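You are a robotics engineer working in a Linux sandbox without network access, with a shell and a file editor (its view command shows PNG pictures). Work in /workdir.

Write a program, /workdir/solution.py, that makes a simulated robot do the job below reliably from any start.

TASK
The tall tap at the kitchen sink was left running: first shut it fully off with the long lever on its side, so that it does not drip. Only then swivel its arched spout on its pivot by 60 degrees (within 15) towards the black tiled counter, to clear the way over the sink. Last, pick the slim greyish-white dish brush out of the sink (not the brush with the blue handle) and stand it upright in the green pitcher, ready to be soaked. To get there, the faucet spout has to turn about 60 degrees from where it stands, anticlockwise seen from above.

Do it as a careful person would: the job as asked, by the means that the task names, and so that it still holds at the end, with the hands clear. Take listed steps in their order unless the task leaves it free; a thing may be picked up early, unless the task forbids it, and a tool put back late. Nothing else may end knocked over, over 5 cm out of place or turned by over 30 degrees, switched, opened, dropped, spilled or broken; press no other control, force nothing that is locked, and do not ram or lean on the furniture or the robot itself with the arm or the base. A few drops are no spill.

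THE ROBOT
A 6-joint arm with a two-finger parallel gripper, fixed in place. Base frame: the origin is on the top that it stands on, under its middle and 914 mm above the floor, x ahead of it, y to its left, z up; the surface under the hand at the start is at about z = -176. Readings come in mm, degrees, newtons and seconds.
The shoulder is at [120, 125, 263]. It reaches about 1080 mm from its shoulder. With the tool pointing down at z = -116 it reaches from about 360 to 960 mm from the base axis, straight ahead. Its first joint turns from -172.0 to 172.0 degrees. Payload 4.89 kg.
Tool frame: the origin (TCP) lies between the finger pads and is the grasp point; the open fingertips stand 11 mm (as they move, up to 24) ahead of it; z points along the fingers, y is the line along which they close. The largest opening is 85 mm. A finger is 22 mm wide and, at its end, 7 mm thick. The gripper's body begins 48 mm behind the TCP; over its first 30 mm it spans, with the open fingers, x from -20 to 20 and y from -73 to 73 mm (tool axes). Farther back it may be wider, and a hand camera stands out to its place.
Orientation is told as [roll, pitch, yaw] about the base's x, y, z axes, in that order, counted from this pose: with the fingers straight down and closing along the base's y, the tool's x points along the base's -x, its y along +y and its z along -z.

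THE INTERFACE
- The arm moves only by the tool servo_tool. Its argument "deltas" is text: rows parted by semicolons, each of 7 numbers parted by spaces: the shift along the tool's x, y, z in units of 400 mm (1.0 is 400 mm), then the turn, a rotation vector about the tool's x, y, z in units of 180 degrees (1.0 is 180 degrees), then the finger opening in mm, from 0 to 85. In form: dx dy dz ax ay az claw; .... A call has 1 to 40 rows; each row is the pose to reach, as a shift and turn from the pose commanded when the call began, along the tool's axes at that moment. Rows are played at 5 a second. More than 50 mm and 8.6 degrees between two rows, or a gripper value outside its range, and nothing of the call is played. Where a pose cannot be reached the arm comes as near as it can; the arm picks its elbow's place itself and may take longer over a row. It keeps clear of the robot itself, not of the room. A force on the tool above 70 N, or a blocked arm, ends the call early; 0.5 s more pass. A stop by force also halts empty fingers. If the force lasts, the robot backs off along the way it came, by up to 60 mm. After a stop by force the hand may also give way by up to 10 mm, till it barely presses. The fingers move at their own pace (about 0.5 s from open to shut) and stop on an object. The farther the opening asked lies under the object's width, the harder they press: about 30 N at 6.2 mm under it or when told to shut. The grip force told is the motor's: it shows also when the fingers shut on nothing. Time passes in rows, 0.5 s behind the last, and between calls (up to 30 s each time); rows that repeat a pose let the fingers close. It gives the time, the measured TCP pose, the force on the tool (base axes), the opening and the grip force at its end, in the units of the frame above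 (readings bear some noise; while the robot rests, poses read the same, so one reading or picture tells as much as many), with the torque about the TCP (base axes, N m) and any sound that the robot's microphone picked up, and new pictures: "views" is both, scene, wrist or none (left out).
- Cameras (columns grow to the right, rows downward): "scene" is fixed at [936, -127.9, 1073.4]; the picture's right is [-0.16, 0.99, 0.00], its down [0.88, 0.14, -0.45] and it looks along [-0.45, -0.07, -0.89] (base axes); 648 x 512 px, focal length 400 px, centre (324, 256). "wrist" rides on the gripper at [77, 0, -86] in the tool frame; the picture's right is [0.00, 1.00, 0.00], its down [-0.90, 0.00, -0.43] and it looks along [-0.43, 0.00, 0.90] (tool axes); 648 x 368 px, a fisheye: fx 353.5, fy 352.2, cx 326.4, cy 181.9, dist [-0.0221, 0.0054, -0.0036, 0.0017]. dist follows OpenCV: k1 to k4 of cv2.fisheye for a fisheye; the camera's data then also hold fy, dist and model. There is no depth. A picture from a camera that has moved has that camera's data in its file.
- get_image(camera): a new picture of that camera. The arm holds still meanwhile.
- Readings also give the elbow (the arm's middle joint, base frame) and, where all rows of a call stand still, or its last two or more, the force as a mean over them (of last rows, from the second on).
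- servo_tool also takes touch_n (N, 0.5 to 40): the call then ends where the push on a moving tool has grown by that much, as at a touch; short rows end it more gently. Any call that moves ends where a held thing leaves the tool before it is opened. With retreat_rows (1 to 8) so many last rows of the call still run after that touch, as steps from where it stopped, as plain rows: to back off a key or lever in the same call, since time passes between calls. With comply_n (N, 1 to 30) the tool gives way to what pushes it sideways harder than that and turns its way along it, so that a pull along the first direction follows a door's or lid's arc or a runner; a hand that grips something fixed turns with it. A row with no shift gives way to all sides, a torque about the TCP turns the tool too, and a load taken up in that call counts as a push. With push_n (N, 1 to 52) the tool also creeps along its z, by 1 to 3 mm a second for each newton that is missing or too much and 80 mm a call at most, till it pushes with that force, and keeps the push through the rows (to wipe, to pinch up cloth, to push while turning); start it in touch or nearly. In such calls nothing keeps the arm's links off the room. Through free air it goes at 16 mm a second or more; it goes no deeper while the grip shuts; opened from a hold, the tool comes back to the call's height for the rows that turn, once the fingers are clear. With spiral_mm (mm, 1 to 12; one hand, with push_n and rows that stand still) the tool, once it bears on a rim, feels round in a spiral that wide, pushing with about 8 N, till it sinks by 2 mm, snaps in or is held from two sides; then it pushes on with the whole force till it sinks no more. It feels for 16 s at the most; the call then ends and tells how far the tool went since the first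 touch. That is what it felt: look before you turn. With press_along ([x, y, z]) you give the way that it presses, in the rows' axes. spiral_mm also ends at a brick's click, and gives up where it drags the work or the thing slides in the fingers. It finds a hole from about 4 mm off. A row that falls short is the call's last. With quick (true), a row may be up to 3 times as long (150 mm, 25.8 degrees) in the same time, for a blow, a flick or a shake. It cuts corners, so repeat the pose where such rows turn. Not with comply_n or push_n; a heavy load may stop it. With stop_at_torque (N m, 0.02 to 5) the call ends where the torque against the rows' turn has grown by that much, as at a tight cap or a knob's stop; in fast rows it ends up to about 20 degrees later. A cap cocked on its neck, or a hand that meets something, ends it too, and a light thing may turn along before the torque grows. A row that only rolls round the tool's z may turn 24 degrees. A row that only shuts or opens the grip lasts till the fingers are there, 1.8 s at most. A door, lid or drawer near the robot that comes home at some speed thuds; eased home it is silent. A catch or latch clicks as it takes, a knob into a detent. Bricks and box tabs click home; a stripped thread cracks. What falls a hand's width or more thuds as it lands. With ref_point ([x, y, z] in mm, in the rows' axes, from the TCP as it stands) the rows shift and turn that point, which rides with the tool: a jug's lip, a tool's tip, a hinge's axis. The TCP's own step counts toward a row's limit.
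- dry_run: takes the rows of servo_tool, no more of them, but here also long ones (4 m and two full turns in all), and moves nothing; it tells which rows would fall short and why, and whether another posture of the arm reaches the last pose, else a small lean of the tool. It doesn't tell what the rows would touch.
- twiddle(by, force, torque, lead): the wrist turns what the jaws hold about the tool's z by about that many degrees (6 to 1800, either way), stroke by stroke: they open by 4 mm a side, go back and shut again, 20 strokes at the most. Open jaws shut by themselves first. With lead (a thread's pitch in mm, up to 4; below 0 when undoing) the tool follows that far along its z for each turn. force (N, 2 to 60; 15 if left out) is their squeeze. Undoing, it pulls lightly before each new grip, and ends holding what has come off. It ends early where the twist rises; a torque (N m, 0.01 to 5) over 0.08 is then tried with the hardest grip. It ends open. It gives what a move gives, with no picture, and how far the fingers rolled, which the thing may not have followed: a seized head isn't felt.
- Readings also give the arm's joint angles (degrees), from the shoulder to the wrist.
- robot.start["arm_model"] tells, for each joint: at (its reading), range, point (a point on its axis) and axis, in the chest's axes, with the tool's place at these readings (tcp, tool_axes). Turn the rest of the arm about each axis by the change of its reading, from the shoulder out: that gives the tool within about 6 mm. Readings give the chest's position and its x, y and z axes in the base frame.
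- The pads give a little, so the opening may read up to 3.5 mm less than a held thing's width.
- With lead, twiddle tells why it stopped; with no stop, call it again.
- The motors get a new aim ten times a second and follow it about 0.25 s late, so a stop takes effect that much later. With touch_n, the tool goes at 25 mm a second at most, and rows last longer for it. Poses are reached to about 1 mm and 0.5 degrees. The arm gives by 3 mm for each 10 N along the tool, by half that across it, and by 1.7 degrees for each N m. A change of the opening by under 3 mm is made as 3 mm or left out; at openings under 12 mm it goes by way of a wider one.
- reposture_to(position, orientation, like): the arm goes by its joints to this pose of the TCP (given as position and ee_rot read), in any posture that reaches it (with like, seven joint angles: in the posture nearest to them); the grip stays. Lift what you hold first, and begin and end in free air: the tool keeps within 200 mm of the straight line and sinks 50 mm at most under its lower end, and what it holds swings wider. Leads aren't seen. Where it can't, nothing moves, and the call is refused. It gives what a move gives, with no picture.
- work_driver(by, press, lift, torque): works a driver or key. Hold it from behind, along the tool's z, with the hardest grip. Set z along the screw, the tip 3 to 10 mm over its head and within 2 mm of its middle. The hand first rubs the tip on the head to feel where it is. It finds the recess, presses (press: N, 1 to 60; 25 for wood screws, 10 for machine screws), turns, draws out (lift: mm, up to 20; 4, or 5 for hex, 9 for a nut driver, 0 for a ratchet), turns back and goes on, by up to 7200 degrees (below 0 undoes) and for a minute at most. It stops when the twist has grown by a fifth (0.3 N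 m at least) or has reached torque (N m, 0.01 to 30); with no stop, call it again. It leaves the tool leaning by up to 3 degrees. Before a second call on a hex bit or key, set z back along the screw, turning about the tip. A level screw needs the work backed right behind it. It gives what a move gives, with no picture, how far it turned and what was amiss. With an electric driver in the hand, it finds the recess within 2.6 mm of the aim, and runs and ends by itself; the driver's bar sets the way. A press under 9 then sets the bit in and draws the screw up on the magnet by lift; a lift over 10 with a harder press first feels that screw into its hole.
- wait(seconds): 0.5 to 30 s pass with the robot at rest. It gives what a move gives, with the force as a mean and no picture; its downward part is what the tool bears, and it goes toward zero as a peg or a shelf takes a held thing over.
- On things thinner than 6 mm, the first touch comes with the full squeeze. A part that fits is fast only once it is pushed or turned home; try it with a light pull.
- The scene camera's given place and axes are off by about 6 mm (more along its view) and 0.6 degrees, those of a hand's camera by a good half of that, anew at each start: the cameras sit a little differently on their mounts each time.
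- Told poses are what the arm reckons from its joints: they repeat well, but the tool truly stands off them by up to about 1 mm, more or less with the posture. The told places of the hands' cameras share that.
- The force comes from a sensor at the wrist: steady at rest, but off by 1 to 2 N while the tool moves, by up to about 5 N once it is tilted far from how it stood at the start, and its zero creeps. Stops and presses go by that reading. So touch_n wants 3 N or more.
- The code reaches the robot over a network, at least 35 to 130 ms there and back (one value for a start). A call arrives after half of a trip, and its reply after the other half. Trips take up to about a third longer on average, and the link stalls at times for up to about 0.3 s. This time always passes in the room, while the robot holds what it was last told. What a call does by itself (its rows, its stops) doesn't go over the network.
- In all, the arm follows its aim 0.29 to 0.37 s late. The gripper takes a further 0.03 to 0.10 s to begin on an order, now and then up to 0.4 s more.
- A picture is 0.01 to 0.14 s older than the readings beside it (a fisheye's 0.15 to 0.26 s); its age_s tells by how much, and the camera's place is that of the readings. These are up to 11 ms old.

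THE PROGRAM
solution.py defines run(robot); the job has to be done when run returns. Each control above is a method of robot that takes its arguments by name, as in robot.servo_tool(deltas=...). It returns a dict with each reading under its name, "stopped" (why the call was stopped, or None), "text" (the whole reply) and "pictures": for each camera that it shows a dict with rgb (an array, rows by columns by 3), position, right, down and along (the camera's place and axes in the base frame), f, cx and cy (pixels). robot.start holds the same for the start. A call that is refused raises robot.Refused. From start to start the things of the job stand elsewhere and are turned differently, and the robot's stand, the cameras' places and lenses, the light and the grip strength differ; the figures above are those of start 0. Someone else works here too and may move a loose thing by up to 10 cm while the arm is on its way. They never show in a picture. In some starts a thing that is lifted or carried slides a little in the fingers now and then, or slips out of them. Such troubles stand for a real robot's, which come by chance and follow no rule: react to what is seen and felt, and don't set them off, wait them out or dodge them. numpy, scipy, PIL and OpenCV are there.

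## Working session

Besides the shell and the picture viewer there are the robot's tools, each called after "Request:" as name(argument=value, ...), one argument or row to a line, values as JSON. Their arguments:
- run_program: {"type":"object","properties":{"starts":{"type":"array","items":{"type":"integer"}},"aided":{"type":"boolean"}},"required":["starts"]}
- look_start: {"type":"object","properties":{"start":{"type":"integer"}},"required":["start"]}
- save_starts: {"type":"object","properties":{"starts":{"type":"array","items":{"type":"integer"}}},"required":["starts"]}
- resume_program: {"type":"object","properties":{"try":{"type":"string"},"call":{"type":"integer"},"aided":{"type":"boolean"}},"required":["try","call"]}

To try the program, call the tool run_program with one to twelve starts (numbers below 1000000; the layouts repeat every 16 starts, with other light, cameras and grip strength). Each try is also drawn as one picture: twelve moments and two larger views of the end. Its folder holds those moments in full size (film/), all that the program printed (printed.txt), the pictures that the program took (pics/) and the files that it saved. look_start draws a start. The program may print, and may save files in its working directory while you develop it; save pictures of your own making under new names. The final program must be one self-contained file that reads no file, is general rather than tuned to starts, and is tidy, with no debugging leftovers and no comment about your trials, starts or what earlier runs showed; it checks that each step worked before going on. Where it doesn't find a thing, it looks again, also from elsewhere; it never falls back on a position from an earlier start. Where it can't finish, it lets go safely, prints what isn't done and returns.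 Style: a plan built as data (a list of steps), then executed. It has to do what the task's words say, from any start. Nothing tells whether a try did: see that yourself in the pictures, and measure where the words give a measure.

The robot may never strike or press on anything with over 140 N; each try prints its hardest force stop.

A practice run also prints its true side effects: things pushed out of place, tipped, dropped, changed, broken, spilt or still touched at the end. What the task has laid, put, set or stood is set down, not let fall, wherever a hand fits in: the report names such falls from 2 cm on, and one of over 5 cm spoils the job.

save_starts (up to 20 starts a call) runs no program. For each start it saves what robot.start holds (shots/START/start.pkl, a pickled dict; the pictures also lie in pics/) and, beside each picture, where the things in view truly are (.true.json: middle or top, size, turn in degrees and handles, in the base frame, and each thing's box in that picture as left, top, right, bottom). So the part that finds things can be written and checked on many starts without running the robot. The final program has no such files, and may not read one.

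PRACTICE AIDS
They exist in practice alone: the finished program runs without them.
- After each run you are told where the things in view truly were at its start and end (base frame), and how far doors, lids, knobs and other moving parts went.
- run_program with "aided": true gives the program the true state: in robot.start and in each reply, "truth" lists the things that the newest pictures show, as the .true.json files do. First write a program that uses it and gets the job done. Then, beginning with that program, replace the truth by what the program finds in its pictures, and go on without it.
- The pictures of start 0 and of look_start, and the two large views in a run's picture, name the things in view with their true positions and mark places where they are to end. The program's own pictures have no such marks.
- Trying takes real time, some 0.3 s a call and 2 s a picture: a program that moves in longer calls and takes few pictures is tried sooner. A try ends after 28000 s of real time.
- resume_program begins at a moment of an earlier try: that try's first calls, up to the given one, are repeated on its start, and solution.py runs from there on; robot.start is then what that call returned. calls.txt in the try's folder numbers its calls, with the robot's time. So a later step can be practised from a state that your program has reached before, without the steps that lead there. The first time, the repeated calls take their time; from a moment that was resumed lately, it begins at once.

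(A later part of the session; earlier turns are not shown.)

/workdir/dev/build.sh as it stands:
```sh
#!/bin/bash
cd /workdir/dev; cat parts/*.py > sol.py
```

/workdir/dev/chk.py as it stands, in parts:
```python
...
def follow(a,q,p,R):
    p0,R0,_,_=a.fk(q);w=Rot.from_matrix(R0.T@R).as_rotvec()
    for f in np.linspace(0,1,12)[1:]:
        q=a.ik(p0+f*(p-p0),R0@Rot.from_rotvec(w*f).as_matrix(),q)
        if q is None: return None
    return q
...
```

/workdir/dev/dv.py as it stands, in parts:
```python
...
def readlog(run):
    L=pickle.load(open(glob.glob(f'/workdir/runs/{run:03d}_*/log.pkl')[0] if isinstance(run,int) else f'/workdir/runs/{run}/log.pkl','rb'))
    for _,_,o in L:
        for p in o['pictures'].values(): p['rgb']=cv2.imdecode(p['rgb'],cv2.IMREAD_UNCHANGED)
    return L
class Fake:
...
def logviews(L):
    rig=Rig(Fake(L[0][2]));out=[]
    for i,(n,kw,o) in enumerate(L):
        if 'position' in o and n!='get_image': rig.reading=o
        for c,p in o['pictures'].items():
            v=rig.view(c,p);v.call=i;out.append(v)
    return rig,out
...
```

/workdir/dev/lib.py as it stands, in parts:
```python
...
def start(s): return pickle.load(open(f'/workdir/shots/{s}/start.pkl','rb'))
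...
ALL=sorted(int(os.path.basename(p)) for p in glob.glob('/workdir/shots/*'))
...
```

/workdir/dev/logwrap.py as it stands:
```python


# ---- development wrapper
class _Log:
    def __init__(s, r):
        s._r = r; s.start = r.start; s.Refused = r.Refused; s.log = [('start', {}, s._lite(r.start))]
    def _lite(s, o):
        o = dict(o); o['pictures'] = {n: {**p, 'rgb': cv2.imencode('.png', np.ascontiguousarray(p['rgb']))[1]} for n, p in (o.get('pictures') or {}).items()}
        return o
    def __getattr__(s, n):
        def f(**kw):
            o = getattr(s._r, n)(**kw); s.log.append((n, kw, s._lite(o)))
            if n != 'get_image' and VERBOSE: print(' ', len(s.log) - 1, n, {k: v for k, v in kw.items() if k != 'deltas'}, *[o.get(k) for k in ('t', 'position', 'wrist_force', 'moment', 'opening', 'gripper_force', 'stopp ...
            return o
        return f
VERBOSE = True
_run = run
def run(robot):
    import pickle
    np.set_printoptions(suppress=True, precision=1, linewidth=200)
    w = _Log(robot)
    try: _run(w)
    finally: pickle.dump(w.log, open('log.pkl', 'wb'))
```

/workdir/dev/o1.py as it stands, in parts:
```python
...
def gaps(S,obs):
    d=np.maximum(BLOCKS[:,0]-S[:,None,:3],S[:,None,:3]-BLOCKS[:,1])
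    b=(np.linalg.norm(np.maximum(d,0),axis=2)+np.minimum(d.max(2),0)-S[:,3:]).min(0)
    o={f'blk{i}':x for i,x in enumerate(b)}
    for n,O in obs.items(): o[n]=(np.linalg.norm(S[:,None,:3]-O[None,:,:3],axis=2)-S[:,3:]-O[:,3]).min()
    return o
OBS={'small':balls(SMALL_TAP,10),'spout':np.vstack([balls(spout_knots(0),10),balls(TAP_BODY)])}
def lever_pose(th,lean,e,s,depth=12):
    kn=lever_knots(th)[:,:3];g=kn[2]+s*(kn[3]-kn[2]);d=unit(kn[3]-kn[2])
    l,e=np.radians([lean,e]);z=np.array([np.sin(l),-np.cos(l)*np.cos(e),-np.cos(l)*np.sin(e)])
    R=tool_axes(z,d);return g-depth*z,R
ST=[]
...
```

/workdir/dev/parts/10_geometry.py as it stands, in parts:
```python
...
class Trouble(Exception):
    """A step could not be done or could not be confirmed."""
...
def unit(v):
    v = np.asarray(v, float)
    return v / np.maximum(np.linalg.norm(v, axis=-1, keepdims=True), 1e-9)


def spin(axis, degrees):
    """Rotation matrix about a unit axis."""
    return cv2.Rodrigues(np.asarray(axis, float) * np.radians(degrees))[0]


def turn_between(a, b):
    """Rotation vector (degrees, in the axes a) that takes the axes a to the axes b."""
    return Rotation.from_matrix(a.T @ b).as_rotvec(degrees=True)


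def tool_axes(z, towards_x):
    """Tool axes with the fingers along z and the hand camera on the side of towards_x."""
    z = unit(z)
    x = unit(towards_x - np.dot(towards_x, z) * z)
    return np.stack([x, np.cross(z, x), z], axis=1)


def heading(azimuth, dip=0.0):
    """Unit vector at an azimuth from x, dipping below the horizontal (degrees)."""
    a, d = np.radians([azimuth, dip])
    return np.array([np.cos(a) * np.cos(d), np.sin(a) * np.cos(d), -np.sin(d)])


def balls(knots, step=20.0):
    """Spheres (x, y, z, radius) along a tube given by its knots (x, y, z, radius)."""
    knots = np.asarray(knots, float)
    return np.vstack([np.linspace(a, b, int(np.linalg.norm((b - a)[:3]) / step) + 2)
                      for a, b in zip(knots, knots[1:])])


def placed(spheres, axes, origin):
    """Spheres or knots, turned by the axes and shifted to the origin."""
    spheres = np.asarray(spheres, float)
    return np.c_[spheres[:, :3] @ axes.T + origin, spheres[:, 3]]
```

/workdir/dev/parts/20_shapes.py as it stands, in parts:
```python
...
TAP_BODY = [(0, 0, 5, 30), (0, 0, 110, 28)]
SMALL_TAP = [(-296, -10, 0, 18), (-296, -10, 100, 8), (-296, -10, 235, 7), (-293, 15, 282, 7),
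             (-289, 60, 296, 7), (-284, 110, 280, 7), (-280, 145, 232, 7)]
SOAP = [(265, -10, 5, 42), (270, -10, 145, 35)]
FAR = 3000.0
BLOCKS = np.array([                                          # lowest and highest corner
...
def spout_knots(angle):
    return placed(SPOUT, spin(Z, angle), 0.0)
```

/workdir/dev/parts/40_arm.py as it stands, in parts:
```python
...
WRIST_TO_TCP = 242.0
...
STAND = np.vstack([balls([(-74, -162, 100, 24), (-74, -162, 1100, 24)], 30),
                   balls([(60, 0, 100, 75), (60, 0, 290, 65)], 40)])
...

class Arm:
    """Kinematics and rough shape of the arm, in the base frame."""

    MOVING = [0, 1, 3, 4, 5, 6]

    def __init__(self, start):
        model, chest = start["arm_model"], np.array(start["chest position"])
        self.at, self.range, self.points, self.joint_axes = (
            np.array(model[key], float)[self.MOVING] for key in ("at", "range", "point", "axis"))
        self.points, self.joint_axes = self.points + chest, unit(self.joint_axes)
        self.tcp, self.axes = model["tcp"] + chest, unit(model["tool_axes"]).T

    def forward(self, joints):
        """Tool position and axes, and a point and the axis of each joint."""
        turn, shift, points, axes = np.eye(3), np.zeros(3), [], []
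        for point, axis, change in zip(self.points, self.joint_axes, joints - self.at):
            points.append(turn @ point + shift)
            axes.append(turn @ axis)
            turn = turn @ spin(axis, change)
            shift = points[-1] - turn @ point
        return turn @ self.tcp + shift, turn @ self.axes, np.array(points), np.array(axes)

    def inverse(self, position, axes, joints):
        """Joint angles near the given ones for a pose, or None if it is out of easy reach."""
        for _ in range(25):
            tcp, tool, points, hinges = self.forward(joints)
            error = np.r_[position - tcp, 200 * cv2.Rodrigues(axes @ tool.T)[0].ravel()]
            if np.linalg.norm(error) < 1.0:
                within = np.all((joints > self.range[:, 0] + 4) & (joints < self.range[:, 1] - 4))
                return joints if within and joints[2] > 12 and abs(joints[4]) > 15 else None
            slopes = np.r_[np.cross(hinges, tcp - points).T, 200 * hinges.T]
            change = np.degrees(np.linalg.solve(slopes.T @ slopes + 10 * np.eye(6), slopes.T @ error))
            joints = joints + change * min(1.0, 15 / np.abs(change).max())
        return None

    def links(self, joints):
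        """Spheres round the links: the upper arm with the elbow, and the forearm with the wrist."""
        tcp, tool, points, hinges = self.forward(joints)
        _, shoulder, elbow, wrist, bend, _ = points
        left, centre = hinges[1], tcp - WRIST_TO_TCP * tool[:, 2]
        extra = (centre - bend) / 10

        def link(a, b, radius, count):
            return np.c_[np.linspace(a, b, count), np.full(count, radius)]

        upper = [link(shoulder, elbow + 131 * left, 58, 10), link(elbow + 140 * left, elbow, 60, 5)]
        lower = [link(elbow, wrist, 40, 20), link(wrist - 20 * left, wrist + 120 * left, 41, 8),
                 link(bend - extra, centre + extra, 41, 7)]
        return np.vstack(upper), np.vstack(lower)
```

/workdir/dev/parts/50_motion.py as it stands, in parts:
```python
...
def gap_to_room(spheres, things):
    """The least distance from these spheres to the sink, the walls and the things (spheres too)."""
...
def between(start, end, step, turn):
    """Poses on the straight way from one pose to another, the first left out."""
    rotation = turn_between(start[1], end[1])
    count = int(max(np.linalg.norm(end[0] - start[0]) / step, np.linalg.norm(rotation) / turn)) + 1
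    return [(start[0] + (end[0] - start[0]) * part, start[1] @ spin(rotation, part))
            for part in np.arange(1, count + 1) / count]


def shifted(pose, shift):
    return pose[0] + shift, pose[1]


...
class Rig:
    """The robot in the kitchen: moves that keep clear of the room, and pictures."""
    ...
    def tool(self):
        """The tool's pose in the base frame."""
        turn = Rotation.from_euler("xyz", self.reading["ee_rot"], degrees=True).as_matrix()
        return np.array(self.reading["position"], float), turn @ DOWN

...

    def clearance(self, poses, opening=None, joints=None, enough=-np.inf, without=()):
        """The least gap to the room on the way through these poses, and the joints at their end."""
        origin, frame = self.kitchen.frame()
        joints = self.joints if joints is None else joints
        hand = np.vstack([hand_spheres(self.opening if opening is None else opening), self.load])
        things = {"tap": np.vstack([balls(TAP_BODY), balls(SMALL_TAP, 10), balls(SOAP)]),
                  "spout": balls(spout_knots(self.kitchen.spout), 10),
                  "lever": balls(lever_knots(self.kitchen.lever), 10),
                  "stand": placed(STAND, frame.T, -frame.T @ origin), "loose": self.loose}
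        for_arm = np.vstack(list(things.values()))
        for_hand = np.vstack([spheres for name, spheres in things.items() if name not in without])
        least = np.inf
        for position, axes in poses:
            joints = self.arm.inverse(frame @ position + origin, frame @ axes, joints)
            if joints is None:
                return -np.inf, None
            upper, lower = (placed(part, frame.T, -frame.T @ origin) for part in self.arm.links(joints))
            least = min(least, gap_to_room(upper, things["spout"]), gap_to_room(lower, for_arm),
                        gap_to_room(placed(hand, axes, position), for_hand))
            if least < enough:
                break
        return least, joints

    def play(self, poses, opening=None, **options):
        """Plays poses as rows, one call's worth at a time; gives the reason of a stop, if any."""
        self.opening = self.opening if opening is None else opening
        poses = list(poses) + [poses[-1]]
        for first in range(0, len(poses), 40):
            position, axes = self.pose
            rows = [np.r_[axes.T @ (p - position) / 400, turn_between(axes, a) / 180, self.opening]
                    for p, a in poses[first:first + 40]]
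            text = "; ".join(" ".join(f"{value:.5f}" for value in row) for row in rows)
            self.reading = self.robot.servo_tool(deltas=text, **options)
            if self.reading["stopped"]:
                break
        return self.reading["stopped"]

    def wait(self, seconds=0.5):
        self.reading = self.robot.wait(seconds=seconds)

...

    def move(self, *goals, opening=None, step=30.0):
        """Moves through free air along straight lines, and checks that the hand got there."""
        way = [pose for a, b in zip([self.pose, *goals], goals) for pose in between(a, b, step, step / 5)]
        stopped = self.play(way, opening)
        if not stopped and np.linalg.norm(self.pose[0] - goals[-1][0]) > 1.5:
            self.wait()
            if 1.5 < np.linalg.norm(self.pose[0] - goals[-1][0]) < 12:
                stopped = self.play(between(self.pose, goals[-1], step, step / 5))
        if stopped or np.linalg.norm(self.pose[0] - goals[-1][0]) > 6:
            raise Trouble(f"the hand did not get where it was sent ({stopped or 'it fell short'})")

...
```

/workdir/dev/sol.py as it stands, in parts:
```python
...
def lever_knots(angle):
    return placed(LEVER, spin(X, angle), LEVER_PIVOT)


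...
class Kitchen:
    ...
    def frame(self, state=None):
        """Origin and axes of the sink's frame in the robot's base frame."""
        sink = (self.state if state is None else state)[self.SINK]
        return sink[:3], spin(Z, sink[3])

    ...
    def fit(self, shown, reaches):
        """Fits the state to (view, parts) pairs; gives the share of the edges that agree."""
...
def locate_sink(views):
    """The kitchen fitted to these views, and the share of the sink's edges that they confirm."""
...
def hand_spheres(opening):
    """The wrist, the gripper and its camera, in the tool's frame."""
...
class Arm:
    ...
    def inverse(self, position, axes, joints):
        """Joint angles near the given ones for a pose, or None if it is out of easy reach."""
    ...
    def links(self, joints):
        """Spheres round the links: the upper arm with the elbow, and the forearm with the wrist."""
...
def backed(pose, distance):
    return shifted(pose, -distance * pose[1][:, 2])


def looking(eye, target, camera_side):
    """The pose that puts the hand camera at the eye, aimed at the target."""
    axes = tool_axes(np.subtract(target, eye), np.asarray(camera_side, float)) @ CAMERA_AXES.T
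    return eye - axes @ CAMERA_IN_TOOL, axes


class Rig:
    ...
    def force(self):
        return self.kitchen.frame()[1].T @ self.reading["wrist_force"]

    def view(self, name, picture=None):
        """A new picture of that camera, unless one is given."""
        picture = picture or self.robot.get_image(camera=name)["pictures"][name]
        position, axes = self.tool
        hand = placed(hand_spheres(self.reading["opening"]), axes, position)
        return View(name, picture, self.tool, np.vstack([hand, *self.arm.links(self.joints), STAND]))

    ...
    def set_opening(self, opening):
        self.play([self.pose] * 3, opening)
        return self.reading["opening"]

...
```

```bash
cd /workdir/dev; cat > d2.py <<'EOF'
from o1 import *
for lean,e,s in((10,35,.6),(5,35,.6),(0,35,.6),(0,45,.6),(5,45,.6),(-32,55,.45),(-5,30,.6),(10,25,.6),(15,30,.6)):
    print(lean,e,s)
    p0,R=lever_pose(45,lean,e,s,8)
    a,O,F,q0=ST[0]
    row=[]
    for b in (0,20,40,60,80,110,150,200):
        p=p0-b*R[:,2];q=a.inverse(F@p+O,F@R,q0)
        if q is None: row.append('ik');continue
        L=placed(a.links(q)[1],F.T,-F.T@O);H=placed(hand_spheres(38),R,p)
        row.append(min((round(v),n[0],k) for n,S in(('arm',L),('hand',H)) for k,v in gaps(S,OBS).items()))
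    print('   ',*row, q)
EOF
python d2.py
```

```text
10 35 0.6
    (20, 'h', 'blk4') (24, 'h', 'small') (24, 'h', 'small') (24, 'h', 'small') (11, 'h', 'small') (-16, 'h', 'small') (-1, 'h', 'small') (36, 'h', 'small') [-36.6  17.2 150.3 215.2 123.  -94.2]
5 35 0.6
    (6, 'a', 'small') (8, 'a', 'small') (13, 'a', 'small') (19, 'a', 'small') (14, 'h', 'small') (-1, 'h', 'small') (16, 'h', 'small') (56, 'h', 'small') [-31.7  16.8 145.2 203.4 130.4 -87.7]
0 35 0.6
    (-13, 'a', 'small') (-12, 'a', 'small') (-8, 'a', 'small') (-2, 'a', 'small') (3, 'a', 'small') (16, 'a', 'small') (36, 'h', 'small') (75, 'h', 'small') [-28.2  17.1 140.  191.1 136.2 -80.8]
0 45 0.6
    (-35, 'a', 'small') (-28, 'a', 'small') (-15, 'a', 'small') (-1, 'a', 'small') (12, 'a', 'small') (22, 'h', 'small') (38, 'h', 'small') (72, 'h', 'small') [-35.    6.2 136.3 172.3 125.4 -82.8]
5 45 0.6
    (-22, 'a', 'small') (-14, 'a', 'small') (-3, 'a', 'small') (13, 'a', 'small') (12, 'h', 'small') (3, 'h', 'small') (19, 'h', 'small') (51, 'h', 'small') [-39.    3.7 141.7 181.4 119.6 -89.1]
-32 55 0.45
    (11, 'h', 'blk4') (22, 'h', 'blk7') (19, 'a', 'spout') (2, 'a', 'spout') (-16, 'a', 'spout') (-44, 'a', 'spout') (-24, 'a', 'spout') (-8, 'h', 'spout') [-29.   29.3  89.6 100.8 133.  -51.6]
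-5 30 0.6
    (-33, 'a', 'small') (-30, 'a', 'small') (-17, 'a', 'small') (-6, 'a', 'small') (-3, 'a', 'small') (7, 'a', 'small') (34, 'a', 'small') (64, 'h', 'spout') [-23.   24.  135.4 186.7 145.9 -72.6]
10 25 0.6
    (8, 'a', 'small') (12, 'a', 'small') (18, 'a', 'small') (25, 'h', 'small') (6, 'h', 'small') (-22, 'h', 'small') (3, 'h', 'small') (52, 'h', 'small') [-29.9  37.3 148.9 241.3 133.4 -95.3]
15 30 0.6
    (8, 'h', 'small') (8, 'h', 'small') (8, 'h', 'small') (8, 'h', 'small') (8, 'h', 'small') (-17, 'h', 'small') (-2, 'h', 'small') (34, 'h', 'small') [ -39.5   30.2  155.1  242.   118.7 -100.6]
```

View /workdir/runs/005_start0/pics/005_wrist.png

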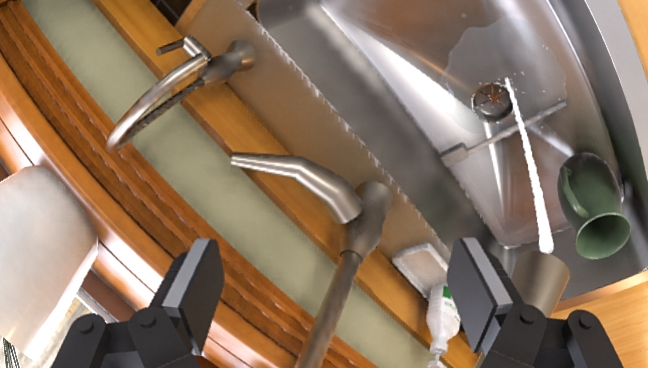

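```bash
cd /workdir/dev; cat > d3.py <<'EOF'
from o1 import *
print(ST[0][0].range)
def lp(th,lean,e,s,depth=8,flip=-1):
    kn=lever_knots(th)[:,:3];g=kn[2]+s*(kn[3]-kn[2]);d=unit(kn[3]-kn[2])
    l,e=np.radians([lean,e]);z=np.array([np.sin(l),-np.cos(l)*np.cos(e),-np.cos(l)*np.sin(e)])
    R=tool_axes(z,flip*d);return g-depth*z,R
def ev(lean,e,s,flip):
    best=(1e9,)
    for a,O,F,q0 in ST:
      q=q0+[0,0,0,0,0,180*(flip<0)]
      for th,b in((45,160),(45,120),(45,80),(45,40),(45,0),(22,0),(0,0),(0,40),(0,80),(0,120)):
        p,R=lp(th,lean,e,s,flip=flip);p=p-b*R[:,2]
        q=a.inverse(F@p+O,F@R,q)
        if q is None: return (-99,'ik','',0,0)
        L=placed(a.links(q)[1],F.T,-F.T@O);H=placed(hand_spheres(38),R,p)
        for n,S in(('arm',L),('hand',H)):
            for k,v in gaps(S,OBS).items():
                if k!='blk4' :best=min(best,(round(v),n,k,th,b))
    return best
if __name__=='__main__':
  for s in(.6,):
        leans=[0,5,10,15,20,25];print('   ',*['%17d'%l for l in leans])
        for e in range(55,14,-5):
            print('%3d'%e,*['%4d %s%s %2d %3d'%(c[0],c[1][0],c[2][-4:],c[3],c[4]) for c in[ev(l,e,s,-1) for l in leans]])
EOF
python d3.py
```

```text
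[[-170.  170.]
 [ -95.  112.]
 [   2.  164.]
 [ -66.  273.]
 [-170.  170.]
 [-175.  175.]]
                    0                 5                10                15                20                25
 55  -37 amall 45   0  -30 amall 45   0  -25 amall 45   0  -21 amall 45   0  -30 amall 45   0  -44 amall 45   0
 50  -39 amall 45   0  -32 amall 45   0  -23 amall 45   0  -15 amall 45   0  -29 amall 45   0  -41 amall 45   0
 45  -35 amall 45   0  -22 amall 45   0   -9 amall 45   0  -10 amall 45   0  -27 amall 45   0  -99 i  0   0
 40  -17 amall 22   0   -3 amall 22   0    8 amall 45   0   -7 hmall 45 120  -99 i  0   0  -99 i  0   0
 35  -15 amall 45   0    3 amall 45   0   12 hmall 45 120   -8 hmall 45 120  -99 i  0   0  -99 i  0   0
 30  -23 amall 45   0   -5 amall 45   0   11 hmall 45 120   -9 hmall 45 120  -99 i  0   0  -99 i  0   0
 25  -32 amall 45   0  -15 amall 45   0    1 amall 45   0   -5 hmall 45 120  -99 i  0   0  -99 i  0   0
 20  -40 amall 45   0  -27 amall 45   0  -12 amall 45   0  -99 i  0   0  -99 i  0   0  -99 i  0   0
 15  -44 amall 45   0  -40 amall 45   0  -99 i  0   0  -99 i  0   0  -99 i  0   0  -99 i  0   0
```

```bash
cd /workdir/dev; python - <<'EOF'
from dv import *
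np.set_printoptions(precision=3)
for s in (0,5,22):
    d=lib.start(s);print(d['arm_model']);print(d['joint angles'],d['chest position'],d['chest axes'])
print([ (s,np.round(lib.frame(s),2)) for s in lib.ALL[:16]])
print([lib.start(s)['joint angles'][5] for s in lib.ALL])
EOF
```

```text
{'at': [-25.54, -9.43, 0.0, 76.91, 67.48, 90.0, -25.57], 'range': [[-170.0, 170.0], [-95.0, 112.0], [0.0, 0.0], [2.0, 164.0], [-66.0, 273.0], [-170.0, 170.0], [-175.0, 175.0]], 'point': [[60.0, 0.0, 0.0], [119.5, 124.5, 0.0], [119.5, 124.5, 0.0], [0.2, 36.3, 419.3], [326.9, -119.8, 569.4], [381.7, -5.2, 569.4], [471.9, -48.3, 469.4]], 'axis': [[0.0, 0.0, 1.0], [0.4312, 0.9023, 0.0], [0.0, 0.0, 0.0], [0.4312, 0.9023, 0.0], [-0.4312, -0.9023, 0.0], [-0.9023, 0.4312, 0.0002], [-0.0001, 0.0002, -1.0]], 'slides': [False, False, False, False, False, False, False], 'tcp': [471.9, -48.3, 327.3], 'tool_axes': [[-1.0, -0.0005, 0.0001], [-0.0005, 1.0, 0.0002], [-0.0001, 0.0002, -1.0]]}
[-25.5, -9.4, 0.0, 76.9, 67.5, 90.0, -25.6] [-0.0, 0.0, 263.0] [[1.0, -0.0002, 0.0], [0.0002, 1.0, 0.0], [0.0, 0.0, 1.0]]
{'at': [-66.87, -10.34, 0.0, 86.2, 75.94, 89.97, -66.71], 'range': [[-170.0, 170.0], [-95.0, 112.0], [0.0, 0.0], [2.0, 164.0], [-66.0, 273.0], [-170.0, 170.0], [-175.0, 175.0]], 'point': [[60.0, 0.0, 0.0], [186.9, 54.2, 0.0], [186.9, 54.2, 0.0], [36.5, 72.9, 418.1], [185.8, -276.7, 513.9], [302.6, -226.8, 513.9], [341.9, -318.8, 414.0]], 'axis': [[0.0, 0.0, 1.0], [0.9196, 0.3927, 0.0], [0.0, 0.0, 0.0], [0.9196, 0.3927, 0.0], [-0.9196, -0.3927, 0.0], [-0.3927, 0.9196, -0.0014], [0.001, -0.001, -1.0]], 'slides': [False, False, False, False, False, False, False], 'tcp': [342.1, -319.0, 272.0], 'tool_axes': [[-1.0, 0.0028, -0.001], [0.0028, 1.0, -0.001], [0.001, -0.001, -1.0]]}
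[-66.9, -10.3, 0.0, 86.2, 75.9, 90.0, -66.7] [-0.0, 0.1, 262.9] [[1.0, 0.0, 0.0], [0.0, 1.0, 0.0], [0.0, 0.0, 1.0]]
{'at': [-116.58, 2.99, 0.0, 57.23, 60.23, 90.03, -116.59], 'range': [[-170.0, 170.0], [-95.0, 112.0], [0.0, 0.0], [2.0, 164.0], [-66.0, 273.0], [-170.0, 170.0], [-175.0, 175.0]], 'point': [[60.0, 0.0, 0.0], [183.4, -61.7, 0.0], [183.4, -61.7, 0.0], [56.3, -22.9, 424.5], [-95.9, -327.2, 619.1], [17.7, -384.0, 619.1], [-27.1, -473.5, 519.2]], 'axis': [[0.0, 0.0, 1.0], [0.8943, -0.4474, 0.0], [0.0, 0.0, 0.0], [0.8943, -0.4474, 0.0], [-0.8943, 0.4474, 0.0], [0.4474, 0.8943, -0.0001], [-0.0005, 0.0001, -1.0]], 'slides': [False, False, False, False, False, False, False], 'tcp': [-27.1, -473.5, 377.1], 'tool_axes': [[-1.0, -0.0002, 0.0005], [-0.0002, 1.0, 0.0001], [-0.0005, 0.0001, -1.0]]}
[-116.6, 3.0, 0.0, 57.2, 60.2, 90.0, -116.6] [-0.1, -0.2, 263.0] [[1.0, 0.0, 0.0], [0.0, 1.0, 0.0], [0.0, 0.0, 1.0]]
[(0, array([ 610., -390.,    0.])), (1, array([ 610., -390.,    0.])), (2, array([ 610., -390.,    0.])), (3, array([ 610., -390.,    0.])), (4, array([ 610., -390.,    0.])), (5, array([ 156.  , -707.  ,   -0.79])), (6, array([ 156.  , -636.  ,   -0.79])), (7, array([ 610., -390.,    0.])), (8, array([ 610., -390.,    0.])), (9, array([ 610., -390.,    0.])), (10, array([ 610., -390.,    0.])), (11, array([ 610., -390.,    0.])), (12, array([ 610., -390.,    0.])), (13, array([ 610., -390.,    0.])), (14, array([ 610., -390.,    0.])), (15, array([ 610., -390.,    0.]))]
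[90.0, 89.9, 90.0, 90.1, 90.0, 90.0, 90.0, 89.9, 89.9, 90.0, 90.0, 90.0, 89.9, 90.0, 90.0, 90.0, 90.0, 90.0, 90.0, 90.0, 90.0, 90.1, 90.0, 90.0, 90.0, 89.9, 90.1, 90.0, 90.0, 90.0, 90.0, 90.1, 90.0, 90.0, 90.0, 90.0]
```

```bash
cd /workdir/dev; python - <<'EOF'
import re
s=open('parts/40_arm.py').read()
i=s.index('class Arm:')
s=s[:i]+'''class Arm:
    """Kinematics and rough shape of the arm in its usual posture (elbow up), in the base frame."""

    MOVING = [0, 1, 3, 4, 5, 6]

    def __init__(self, start):
        model, chest = start["arm_model"], np.array(start["chest position"])
        self.range, points, axes = (np.array(model[key], float)[self.MOVING] for key in ("range", "point", "axis"))
        self.base = points[0] + chest
        self.aside = (points[5] - points[0]) @ axes[1]
        self.upper, self.fore, _, self.hand = (np.linalg.norm(np.cross(b - a, axes[1]))
                                               for a, b in zip(points[1:], points[2:]))
        self.wrist = (points[4] - points[5]) @ axes[4]

    def chain(self, joints):
        """The elbow, the wrist's bend and centre (in the arm's plane), its normal and the tool's axes."""
        swing, lift, elbow, pitch, bend, roll = joints
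        left, link = heading(swing + 90), heading(swing, lift + elbow - pitch)
        steps = [self.upper * heading(swing, lift - 90), self.fore * heading(swing, lift + elbow - 90),
                 self.wrist * link]
        axes = tool_axes(spin(link, -bend) @ left, -link) @ spin(Z, roll)
        return self.base + np.cumsum(steps, axis=0), left, axes

    def forward(self, joints):
        points, left, axes = self.chain(joints)
        return points[2] + self.aside * left + WRIST_TO_TCP * axes[:, 2], axes

    def inverse(self, position, axes):
        """Joint angles for a pose, or None if it is out of easy reach."""
        x, _, z = axes.T
        centre = position - WRIST_TO_TCP * z - self.base
        swing = np.degrees(np.arctan2(centre[1], centre[0])
                           - np.arcsin(min(1.0, self.aside / np.hypot(*centre[:2]))))
        ahead, left = heading(swing), heading(swing + 90)
        link = unit(np.cross(z, left))
        out, up = (centre - self.wrist * link) @ np.c_[ahead, Z]
        elbow = np.arccos(np.clip((out ** 2 + up ** 2 - self.upper ** 2 - self.fore ** 2)
                                  / (2 * self.upper * self.fore), -1, 1))
        lift = np.arctan2(out, up) - np.arctan2(self.fore * np.sin(elbow), self.upper + self.fore * np.cos(elbow))
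        pitch = (lift + elbow - np.arctan2(-link[2], link @ ahead) + 1.3) % (2 * np.pi) - 1.3
        roll = np.arctan2(np.cross(x, link) @ z, -link @ x)
        joints = np.r_[swing, np.degrees([lift, elbow, pitch, np.arccos(z @ left), roll])]
        within = np.all((joints > self.range[:, 0] + 3) & (joints < self.range[:, 1] - 3))
        return joints if within and joints[2] > 12 and 15 < joints[4] < 165 else None

    def links(self, joints):
        """Spheres round the links: the upper arm with the elbow, and the forearm with the wrist."""
        (elbow, bend, centre), left, _ = self.chain(joints)
        extra = (centre - bend) / 10

        def link(a, b, radius, count):
            return np.c_[a + np.outer(np.linspace(0, 1, count), b - a), np.full(count, radius)]

        upper = [link(self.base + 138 * left, elbow + 138 * left, 58, 10), link(elbow + 147 * left, elbow, 60, 5)]
        lower = [link(elbow + 7 * left, bend + 7 * left, 40, 20), link(bend - 13 * left, bend + 127 * left, 41, 8),
                 link(bend - extra + self.aside * left, centre + extra + self.aside * left, 41, 7)]
        return np.vstack(upper), np.vstack(lower)


'''
s=s.replace('''        self.upper, self.fore, _, self.hand = (np.linalg.norm(np.cross(b - a, axes[1]))
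                                               for a, b in zip(points[1:], points[2:]))
''','''        self.upper, self.fore = np.linalg.norm(np.cross(np.diff(points[1:4], axis=0), axes[1]), axis=1)
''')
open('parts/40_arm.py','w').write(s)

s=open('parts/50_motion.py').read()
i=s.index('    def clearance(');j=s.index('    def play(')
s=s[:i]+'''    def solve(self, pose):
        origin, frame = self.kitchen.frame()
        return self.arm.inverse(frame @ pose[0] + origin, frame @ pose[1])

    def clearance(self, poses, opening=None, without=(), enough=-np.inf):
        """The least gap to the room on the way through these poses; the hand may touch what is named."""
        origin, frame = self.kitchen.frame()
        hand = np.vstack([hand_spheres(self.opening if opening is None else opening), self.load])
        things = {"tap": FIXTURES, "spout": balls(spout_knots(self.kitchen.spout), 10),
                  "lever": balls(lever_knots(self.kitchen.lever), 10),
                  "stand": placed(STAND, frame.T, -frame.T @ origin), "loose": self.loose}
        for_arm = np.vstack(list(things.values()))
        for_hand = np.vstack([spheres for name, spheres in things.items() if name not in without])
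        least, before = np.inf, None
        for position, axes in poses:
            joints = self.solve((position, axes))
            if joints is None or before is not None and np.abs(joints - before).max() > 120:
                return -np.inf
            upper, lower = (placed(part, frame.T, -frame.T @ origin) for part in self.arm.links(joints))
            least, before = min(least, gap_to_room(upper, things["spout"]), gap_to_room(lower, for_arm),
                                gap_to_room(placed(hand, axes, position), for_hand)), joints
            if least < enough:
                break
        return least

'''+s[j:]
i=s.index('    def move(')
s=s[:i]+'''    def follow(self, way, opening=None):
        """Plays a way through free air, and checks that the hand got to its end."""
        stopped = self.play(way, opening)
        if not stopped and np.linalg.norm(self.pose[0] - way[-1][0]) > 1.5:
            self.wait()
            if 1.5 < np.linalg.norm(self.pose[0] - way[-1][0]) < 12:
                stopped = self.play(way[-1:])
        if stopped or np.linalg.norm(self.pose[0] - way[-1][0]) > 6:
            raise Trouble(f"the hand did not get where it was sent ({stopped or 'it fell short'})")

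    def move(self, *goals, opening=None, step=25.0):
        """Moves through free air along straight lines."""
        self.follow([pose for a, b in zip([self.pose, *goals], goals)
                     for pose in between(a, b, step, step / 5)], opening)

    def swing(self, start, end, step):
        """Poses on the way on which all joints turn evenly, the first left out."""
        origin, frame = self.kitchen.frame()
        first, last = self.solve(start), self.solve(end)
        if first is None or last is None:
            return between(start, end, step, step / 5)

        def at(part):
            position, axes = self.arm.forward(first + (last - first) * part)
            return frame.T @ (position - origin), frame.T @ axes

        parts = np.linspace(0, 1, 9)
        rough = [at(part) for part in parts]
        rows = np.cumsum([0] + [max(np.linalg.norm(b[0] - a[0]), 5 * np.linalg.norm(turn_between(a[1], b[1])))
                                for a, b in zip(rough, rough[1:])]) / step
        marks = np.linspace(0, rows[-1], int(rows[-1]) + 2)[1:-1]
        return [at(part) for part in np.interp(marks, rows, parts)] + [end]

    def travel(self, goal, opening=None, step=34.0, wanted=35.0):
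        """Goes to a pose by a way that keeps clear of the room."""
        start, best = self.pose, (-np.inf, None)
        wanted = min(wanted, self.clearance([start], opening) - 2, self.clearance([goal], opening) - 2)
        shifts = (120 * Y, 120 * Z, 150 * (Y + Z), 250 * Z)
        leaving, arriving = ([[]] + [[shifted(end, shift)] for shift in shifts] for end in (start, goal))
        for stops in sorted((a + b for a in leaving for b in arriving), key=len):
            stops = [start, *stops, goal]
            way = [pose for a, b in zip(stops, stops[1:]) for pose in self.swing(a, b, step)]
            gap = self.clearance(way, opening, enough=best[0])
            best = max(best, (gap, way), key=lambda found: found[0])
            if gap >= wanted > -np.inf:
                break
        if not best[0] > min(wanted, 0.0) - 3:
            raise Trouble("no clear way for the arm")
        self.follow(best[1], opening)


'''
open('parts/50_motion.py','w').write(s)
s=open('parts/20_shapes.py').read()
s=s.replace("FAR = 3000.0","FIXTURES = np.vstack([balls(TAP_BODY), balls(SMALL_TAP, 10), balls(SOAP)])\nFAR = 3000.0")
open('parts/20_shapes.py','w').write(s)
EOF
./build.sh; cat > d4.py <<'EOF'
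from dv import *
for s in lib.ALL[::5]:
    d=lib.start(s);rig=Rig(Fake(d));a=rig.arm
    print(a.upper,a.fore,a.aside,a.wrist,a.inverse(*rig.tool)-rig.joints,a.forward(rig.joints)[0]-rig.tool[0])
L=readlog(5);rig=Rig(Fake(L[0][2]));rig.reading=L[4][2];a=rig.arm
print(a.inverse(*rig.tool)-rig.joints,a.forward(rig.joints)[0]-rig.tool[0],turn_between(a.forward(rig.joints)[1],rig.tool[1]))
t=time.time()
for _ in range(100):rig.clearance([rig.pose]*10)
print(time.time()-t)
EOF
python d4.py
```

```text
425.0555714666497 391.9721989147702 134.03019 99.99217999999999 [-0.  -0.   0.  -0.   0.   0.1] [0.4 0.2 0. ]
424.9724242834522 392.0069583950914 134.04247999999998 99.89644999999999 [-0.  -0.1  0.   0.1 -0.1 -0. ] [-0.2 -0.  -0.5]
425.03802736887025 391.9843320591439 134.07309999999998 100.02945999999999 [-0.1 -0.1  0.1  0.  -0.   0. ] [0.4 0.3 0.3]
425.0091135327733 391.9489712596965 133.95597 100.02218000000002 [-0.  -0.1  0.1 -0.   0.  -0. ] [ 0.4 -0.6 -0. ]
425.0893774396392 391.93861299747493 133.83104000000003 99.98079 [ 0.   0.  -0.1  0.   0.1  0. ] [-0.2  0.2 -0.4]
425.04305535820475 392.031029730698 134.07948000000002 99.99461000000005 [-0. -0. -0.  0.  0. -0.] [-0.2  0.4 -0.5]
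425.03681921454387 391.9820235718388 133.96468 99.95764 [-0.1  0.  -0.1 -0.   0.   0. ] [ 0.1  0.7 -0.3]
425.0244478105937 392.06978785321996 133.97258 100.02457 [ 0.   0.  -0.  -0.1  0.   0. ] [-0.2 -0.3  0.3]
[ 0.  -0.   0.   0.1  0.  -0. ] [-0.1 -0.1 -0.1] [ 0.  -0.1 -0. ]
0.6318089962005615
```

```bash
cd /workdir/dev; cat > exp1.py <<'EOF'
def lever_pose(th,lean,e,s,depth=8,flip=-1):
    kn=lever_knots(th)[:,:3];g=kn[2]+s*(kn[3]-kn[2]);d=unit(kn[3]-kn[2])
    l,e=np.radians([lean,e]);z=np.array([np.sin(l),-np.cos(l)*np.cos(e),-np.cos(l)*np.sin(e)])
    R=tool_axes(z,flip*d);return g-depth*z,R
def run(robot):
    rig=Rig(robot)
    V=[rig.view(n,p) for n,p in robot.start['pictures'].items()]
    rig.kitchen,g=locate_sink(V);print(g,rig.kitchen.state)
    rig.travel(looking((-170,330,620),(-20,170,0),-X))
    V+=[rig.view('wrist'),rig.view('scene')]
    rig.kitchen,g=locate_sink(V);k=rig.kitchen;print(g,k.state)
    for eye,t in(((-230,300,420),(-100,30,100)),):
        rig.travel(looking(eye,t,(-.5,0,-1)));V.append(rig.view('wrist'))
    print(k.fit([(v,['sink','spout']) for v in V],(6,4,3,2)),k.state)
    G=lambda th:lever_pose(th,10,35,.6)
    P=shifted(backed(G(45),150),35*X)
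    rig.travel(P,opening=38);V.append(rig.view('wrist'))
    print(rig.clearance(between(rig.pose,backed(G(45),60),10,5)+between(backed(G(45),60),G(45),10,5),without=['lever']))
    rig.move(backed(G(45),60));rig.view('wrist');rig.view('scene')
    rig.play(between(rig.pose,G(45),8,5),touch_n=6);rig.view('wrist')
    rig.set_opening(0)
    for th in range(40,-16,-5):
        rig.play(between(rig.pose,G(th),2,2));rig.wait();print(th,rig.pose[0]-G(th)[0],rig.force,rig.force@spin(X,th)@Y)
        if th in(20,0):rig.view('wrist')
    rig.view('wrist');print(rig.reading['text'])
    rig.set_opening(38);rig.move(backed(rig.pose,60),shifted(backed(rig.pose,150),35*X));rig.view('wrist');rig.view('scene')
    rig.travel(looking((-230,300,420),(-100,30,100),(-.5,0,-1)),85);rig.view('wrist')


EOF
cat > d1.py <<'EOF'
from dv import *
import exp1;exp1.__dict__.update(sol.__dict__)
from exp1 import lever_pose
L=readlog(5);rig,V=logviews(L)
k=rig.kitchen;k.state[:6]=610.2,-388.5,0,0,45,0
G=lambda th:lever_pose(th,10,35,.6)
P=shifted(backed(G(45),150),35*X)
rig.follow=lambda way,op:[print(p[0],round(rig.clearance([p],op)),rig.solve(p)) for p in way]
rig.travel(P,38)
for p in between(P,backed(G(45),60),10,5)+between(backed(G(45),60),G(45),10,5):print(round(rig.clearance([p],38,['lever'])),end=' ')
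EOF
python d1.py; cat sol.py exp1.py logwrap.py > ../solution.py
```

```text
[-157.4  204.6  345.8] 108 [-30.9 -11.2 121.7 123.2 111.8  12.8]
[-146.4  190.7  331.5] 93 [-31.4  -8.7 123.1 129.6 112.6  17.7]
[-137.2  177.7  317.5] 77 [-31.8  -6.1 124.5 135.9 113.3  22.5]
[-129.8  165.6  303.9] 66 [-32.2  -3.5 125.8 142.2 114.   27.4]
[-124.3  154.5  290.7] 60 [-32.7  -1.  127.2 148.5 114.7  32.3]
[-120.4  144.3  278.1] 58 [-33.1   1.6 128.6 154.8 115.4  37.1]
[-118.2  135.1  266.1] 60 [-33.6   4.1 129.9 161.1 116.1  42. ]
[-117.6  126.9  254.8] 66 [-34.    6.7 131.3 167.3 116.8  46.8]
[-118.5  119.7  244.3] 73 [-34.4   9.2 132.6 173.5 117.5  51.6]
[-120.9  113.5  234.5] 70 [-34.9  11.7 134.  179.8 118.2  56.4]
[-124.6  108.2  225.6] 64 [-35.3  14.3 135.3 186.  118.9  61.2]
[-129.7  104.   217.6] 57 [-35.7  16.8 136.7 192.2 119.6  66. ]
[-136.   100.7  210.6] 52 [-36.2  19.3 138.  198.4 120.2  70.8]
[-143.5   98.3  204.5] 49 [-36.6  21.8 139.4 204.6 120.9  75.6]
[-152.    96.9  199.4] 49 [-37.   24.3 140.7 210.8 121.6  80.3]
[-161.4   96.3  195.4] 46 [-37.5  26.8 142.1 217.  122.3  85.1]
43 40 36 33 31 30 31 31 28 24 24 24 24 24 24 24 20 
```

Request:
run_program(
  starts=[0],
)

```text
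start 0: the program ran to its end; ended at 65 s after 46 calls; force stops 0; side effects: none; picture: runs/006_start0/film.png
truly, at the start (base frame, mm): faucet lever middle [517.0, -396.0, 82.0], turned to 45.0 degrees (shut 0.0, open 45.0); faucet spout middle [610.0, -276.0, 315.0], turned to 0.0 degrees (shut 0.0, open 60.0); dish brush middle [692.0, -190.0, -166.0], turned -90.0 degrees; stoneware pitcher middle [848.0, -89.0, -85.0], turned -159.0 degrees
truly, at the end (base frame, mm): faucet lever middle [517.0, -394.0, 83.0], turned to 28.0 degrees (shut 0.0, open 45.0); faucet spout middle [610.0, -276.0, 315.0], turned to -0.0 degrees (shut 0.0, open 60.0); dish brush middle [692.0, -190.0, -166.0], turned -90.0 degrees; stoneware pitcher middle [848.0, -89.0, -85.0], turned -159.0 degrees; jade plant middle [301.0, -495.0, 492.0], turned -90.0 degrees; drinking water lever middle [265.0, -400.0, 77.0], turned to 0.0 degrees (shut 0.0, open 60.0); mint plant middle [681.0, -500.0, 412.0], turned -90.0 degrees
truly, parts that move: faucet lever turns from 0 (shut) to 45 (open) degrees: 45 at the start, 1.9 to 45 on the way, 28 at the end; faucet spout turns from 0 (shut) to 60 (open) degrees: 0 at the start, 0 to 0 on the way, -0 at the end; drinking water lever turns from 0 (shut) to 60 (open) degrees: 0 at the start, 0 to 0 on the way, 0 at the end; soap dispenser pump slides from 0 (shut) to 13 (open) mm: -0 at the start, -0 to -0 on the way, -0 at the end
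.0] [-10.2, -1.9, -14.2] [-0.62, -0.11, 0.01] 26.4 29.9 None
15 [-2.4 -2.4 -4.3] [-10.2  -1.9 -14.2] -5.487879823339401
  27 servo_tool {} 39.6 [438.6, -390.7, 120.4] [-17.9, -1.8, -24.3] [-0.5, -0.18, -0.1] 26.4 29.5 None
  28 wait {'seconds': 0.5} 40.7 [438.6, -390.5, 120.5] [-17.8, -1.4, -26.1] [-0.46, -0.17, 0.03] 26.4 29.6 None
10 [-2.5 -0.  -3.6] [-17.8  -1.4 -26.1] -5.870725847648628
  29 servo_tool {} 42.5 [438.9, -387.3, 121.1] [-26.9, -3.9, -33.1] [-0.41, -0.06, -0.07] 26.4 29.9 None
  30 wait {'seconds': 0.5} 43.6 [438.9, -387.3, 121.1] [-26.7, -3.7, -32.9] [-0.34, -0.01, -0.19] 26.4 30.0 None
5 [-2.2 -0.6 -3.6] [-26.7  -3.6 -32.9] -6.492308844179397
  31 servo_tool {} 45.4 [439.1, -383.5, 121.8] [-31.4, -5.2, -42.0] [-0.27, 0.18, -0.16] 26.4 29.8 None
  32 wait {'seconds': 0.5} 46.5 [439.1, -383.4, 121.8] [-31.3, -5.0, -42.3] [-0.3, 0.17, -0.18] 26.4 29.6 None
0 [-2.  -0.6 -3. ] [-31.3  -4.9 -42.3] -4.928173992890541
  34 servo_tool {} 48.3 [440.4, -378.4, 124.0] [-32.6, -2.5, -43.0] [-0.08, 0.96, -0.23] 26.4 29.7 None
  35 wait {'seconds': 0.5} 49.4 [440.5, -377.9, 124.3] [-31.7, -1.8, -42.3] [-0.13, 0.89, -0.22] 26.4 29.6 None
-5 [-0.5  1.1 -0.4] [-31.7  -1.7 -42.3] 1.96599600257458
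  36 servo_tool {} 50.7 [451.4, -373.2, 140.8] [-0.4, 2.3, -1.7] [-0.4, -0.07, 0.05] 0.0 21.9 stopped in row 3: the held thing left the tool; the commanded pose is now the measured one
  37 wait {'seconds': 0.5} 51.8 [451.2, -373.2, 140.6] [-0.2, 2.2, -1.9] [-0.4, -0.06, 0.04] 0.0 21.7 None
-10 [10.2  2.  16.5] [-0.2  2.2 -1.9] 2.496954788555296
  38 servo_tool {} 55.0 [441.3, -371.1, 123.4] [0.4, 3.2, -0.1] [-0.35, 0.02, 0.0] 0.0 22.0 None
  39 wait {'seconds': 0.5} 56.1 [441.3, -371.1, 123.4] [0.5, 3.0, -0.7] [-0.32, 0.05, -0.05] 0.0 22.0 None
-15 [0.3 0.3 0.1] [ 0.5  3.  -0.7] 3.077835102274428
t: 56.1
position: [441.3, -371.1, 123.4]
ee_rot: [53.1, -19.0, -154.0]
wrist_force: [0.5, 3.0, -0.7]
mean force: [0.44, 3.13, -0.61]
moment: [-0.32, 0.05, -0.05]
opening: 0.0
gripper_force: 22.0
joint angles: [-48.0, 42.8, 0.0, 136.2, 230.6, 114.1, 84.6]
elbow: [258.1, -210.0, 574.9]
chest position: [-0.0, 0.0, 263.0]
chest axes: [[1.0, 0.0, 0.0], [0.0, 1.0, 0.0], [0.0, 0.0, 1.0]]
  41 servo_tool {} 58.0 [441.2, -371.1, 123.4] [0.3, 2.0, -1.5] [-0.33, 0.0, -0.01] 37.9 0.0 None
  42 servo_tool {} 60.4 [449.3, -250.7, 209.2] [0.6, 1.9, -1.4] [-0.33, 0.02, -0.06] 37.9 0.1 None
  45 servo_tool {} 65.1 [436.6, -169.3, 359.1] [0.3, 0.7, -1.3] [-0.17, 0.03, 0.03] 85.2 0.0 None
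```

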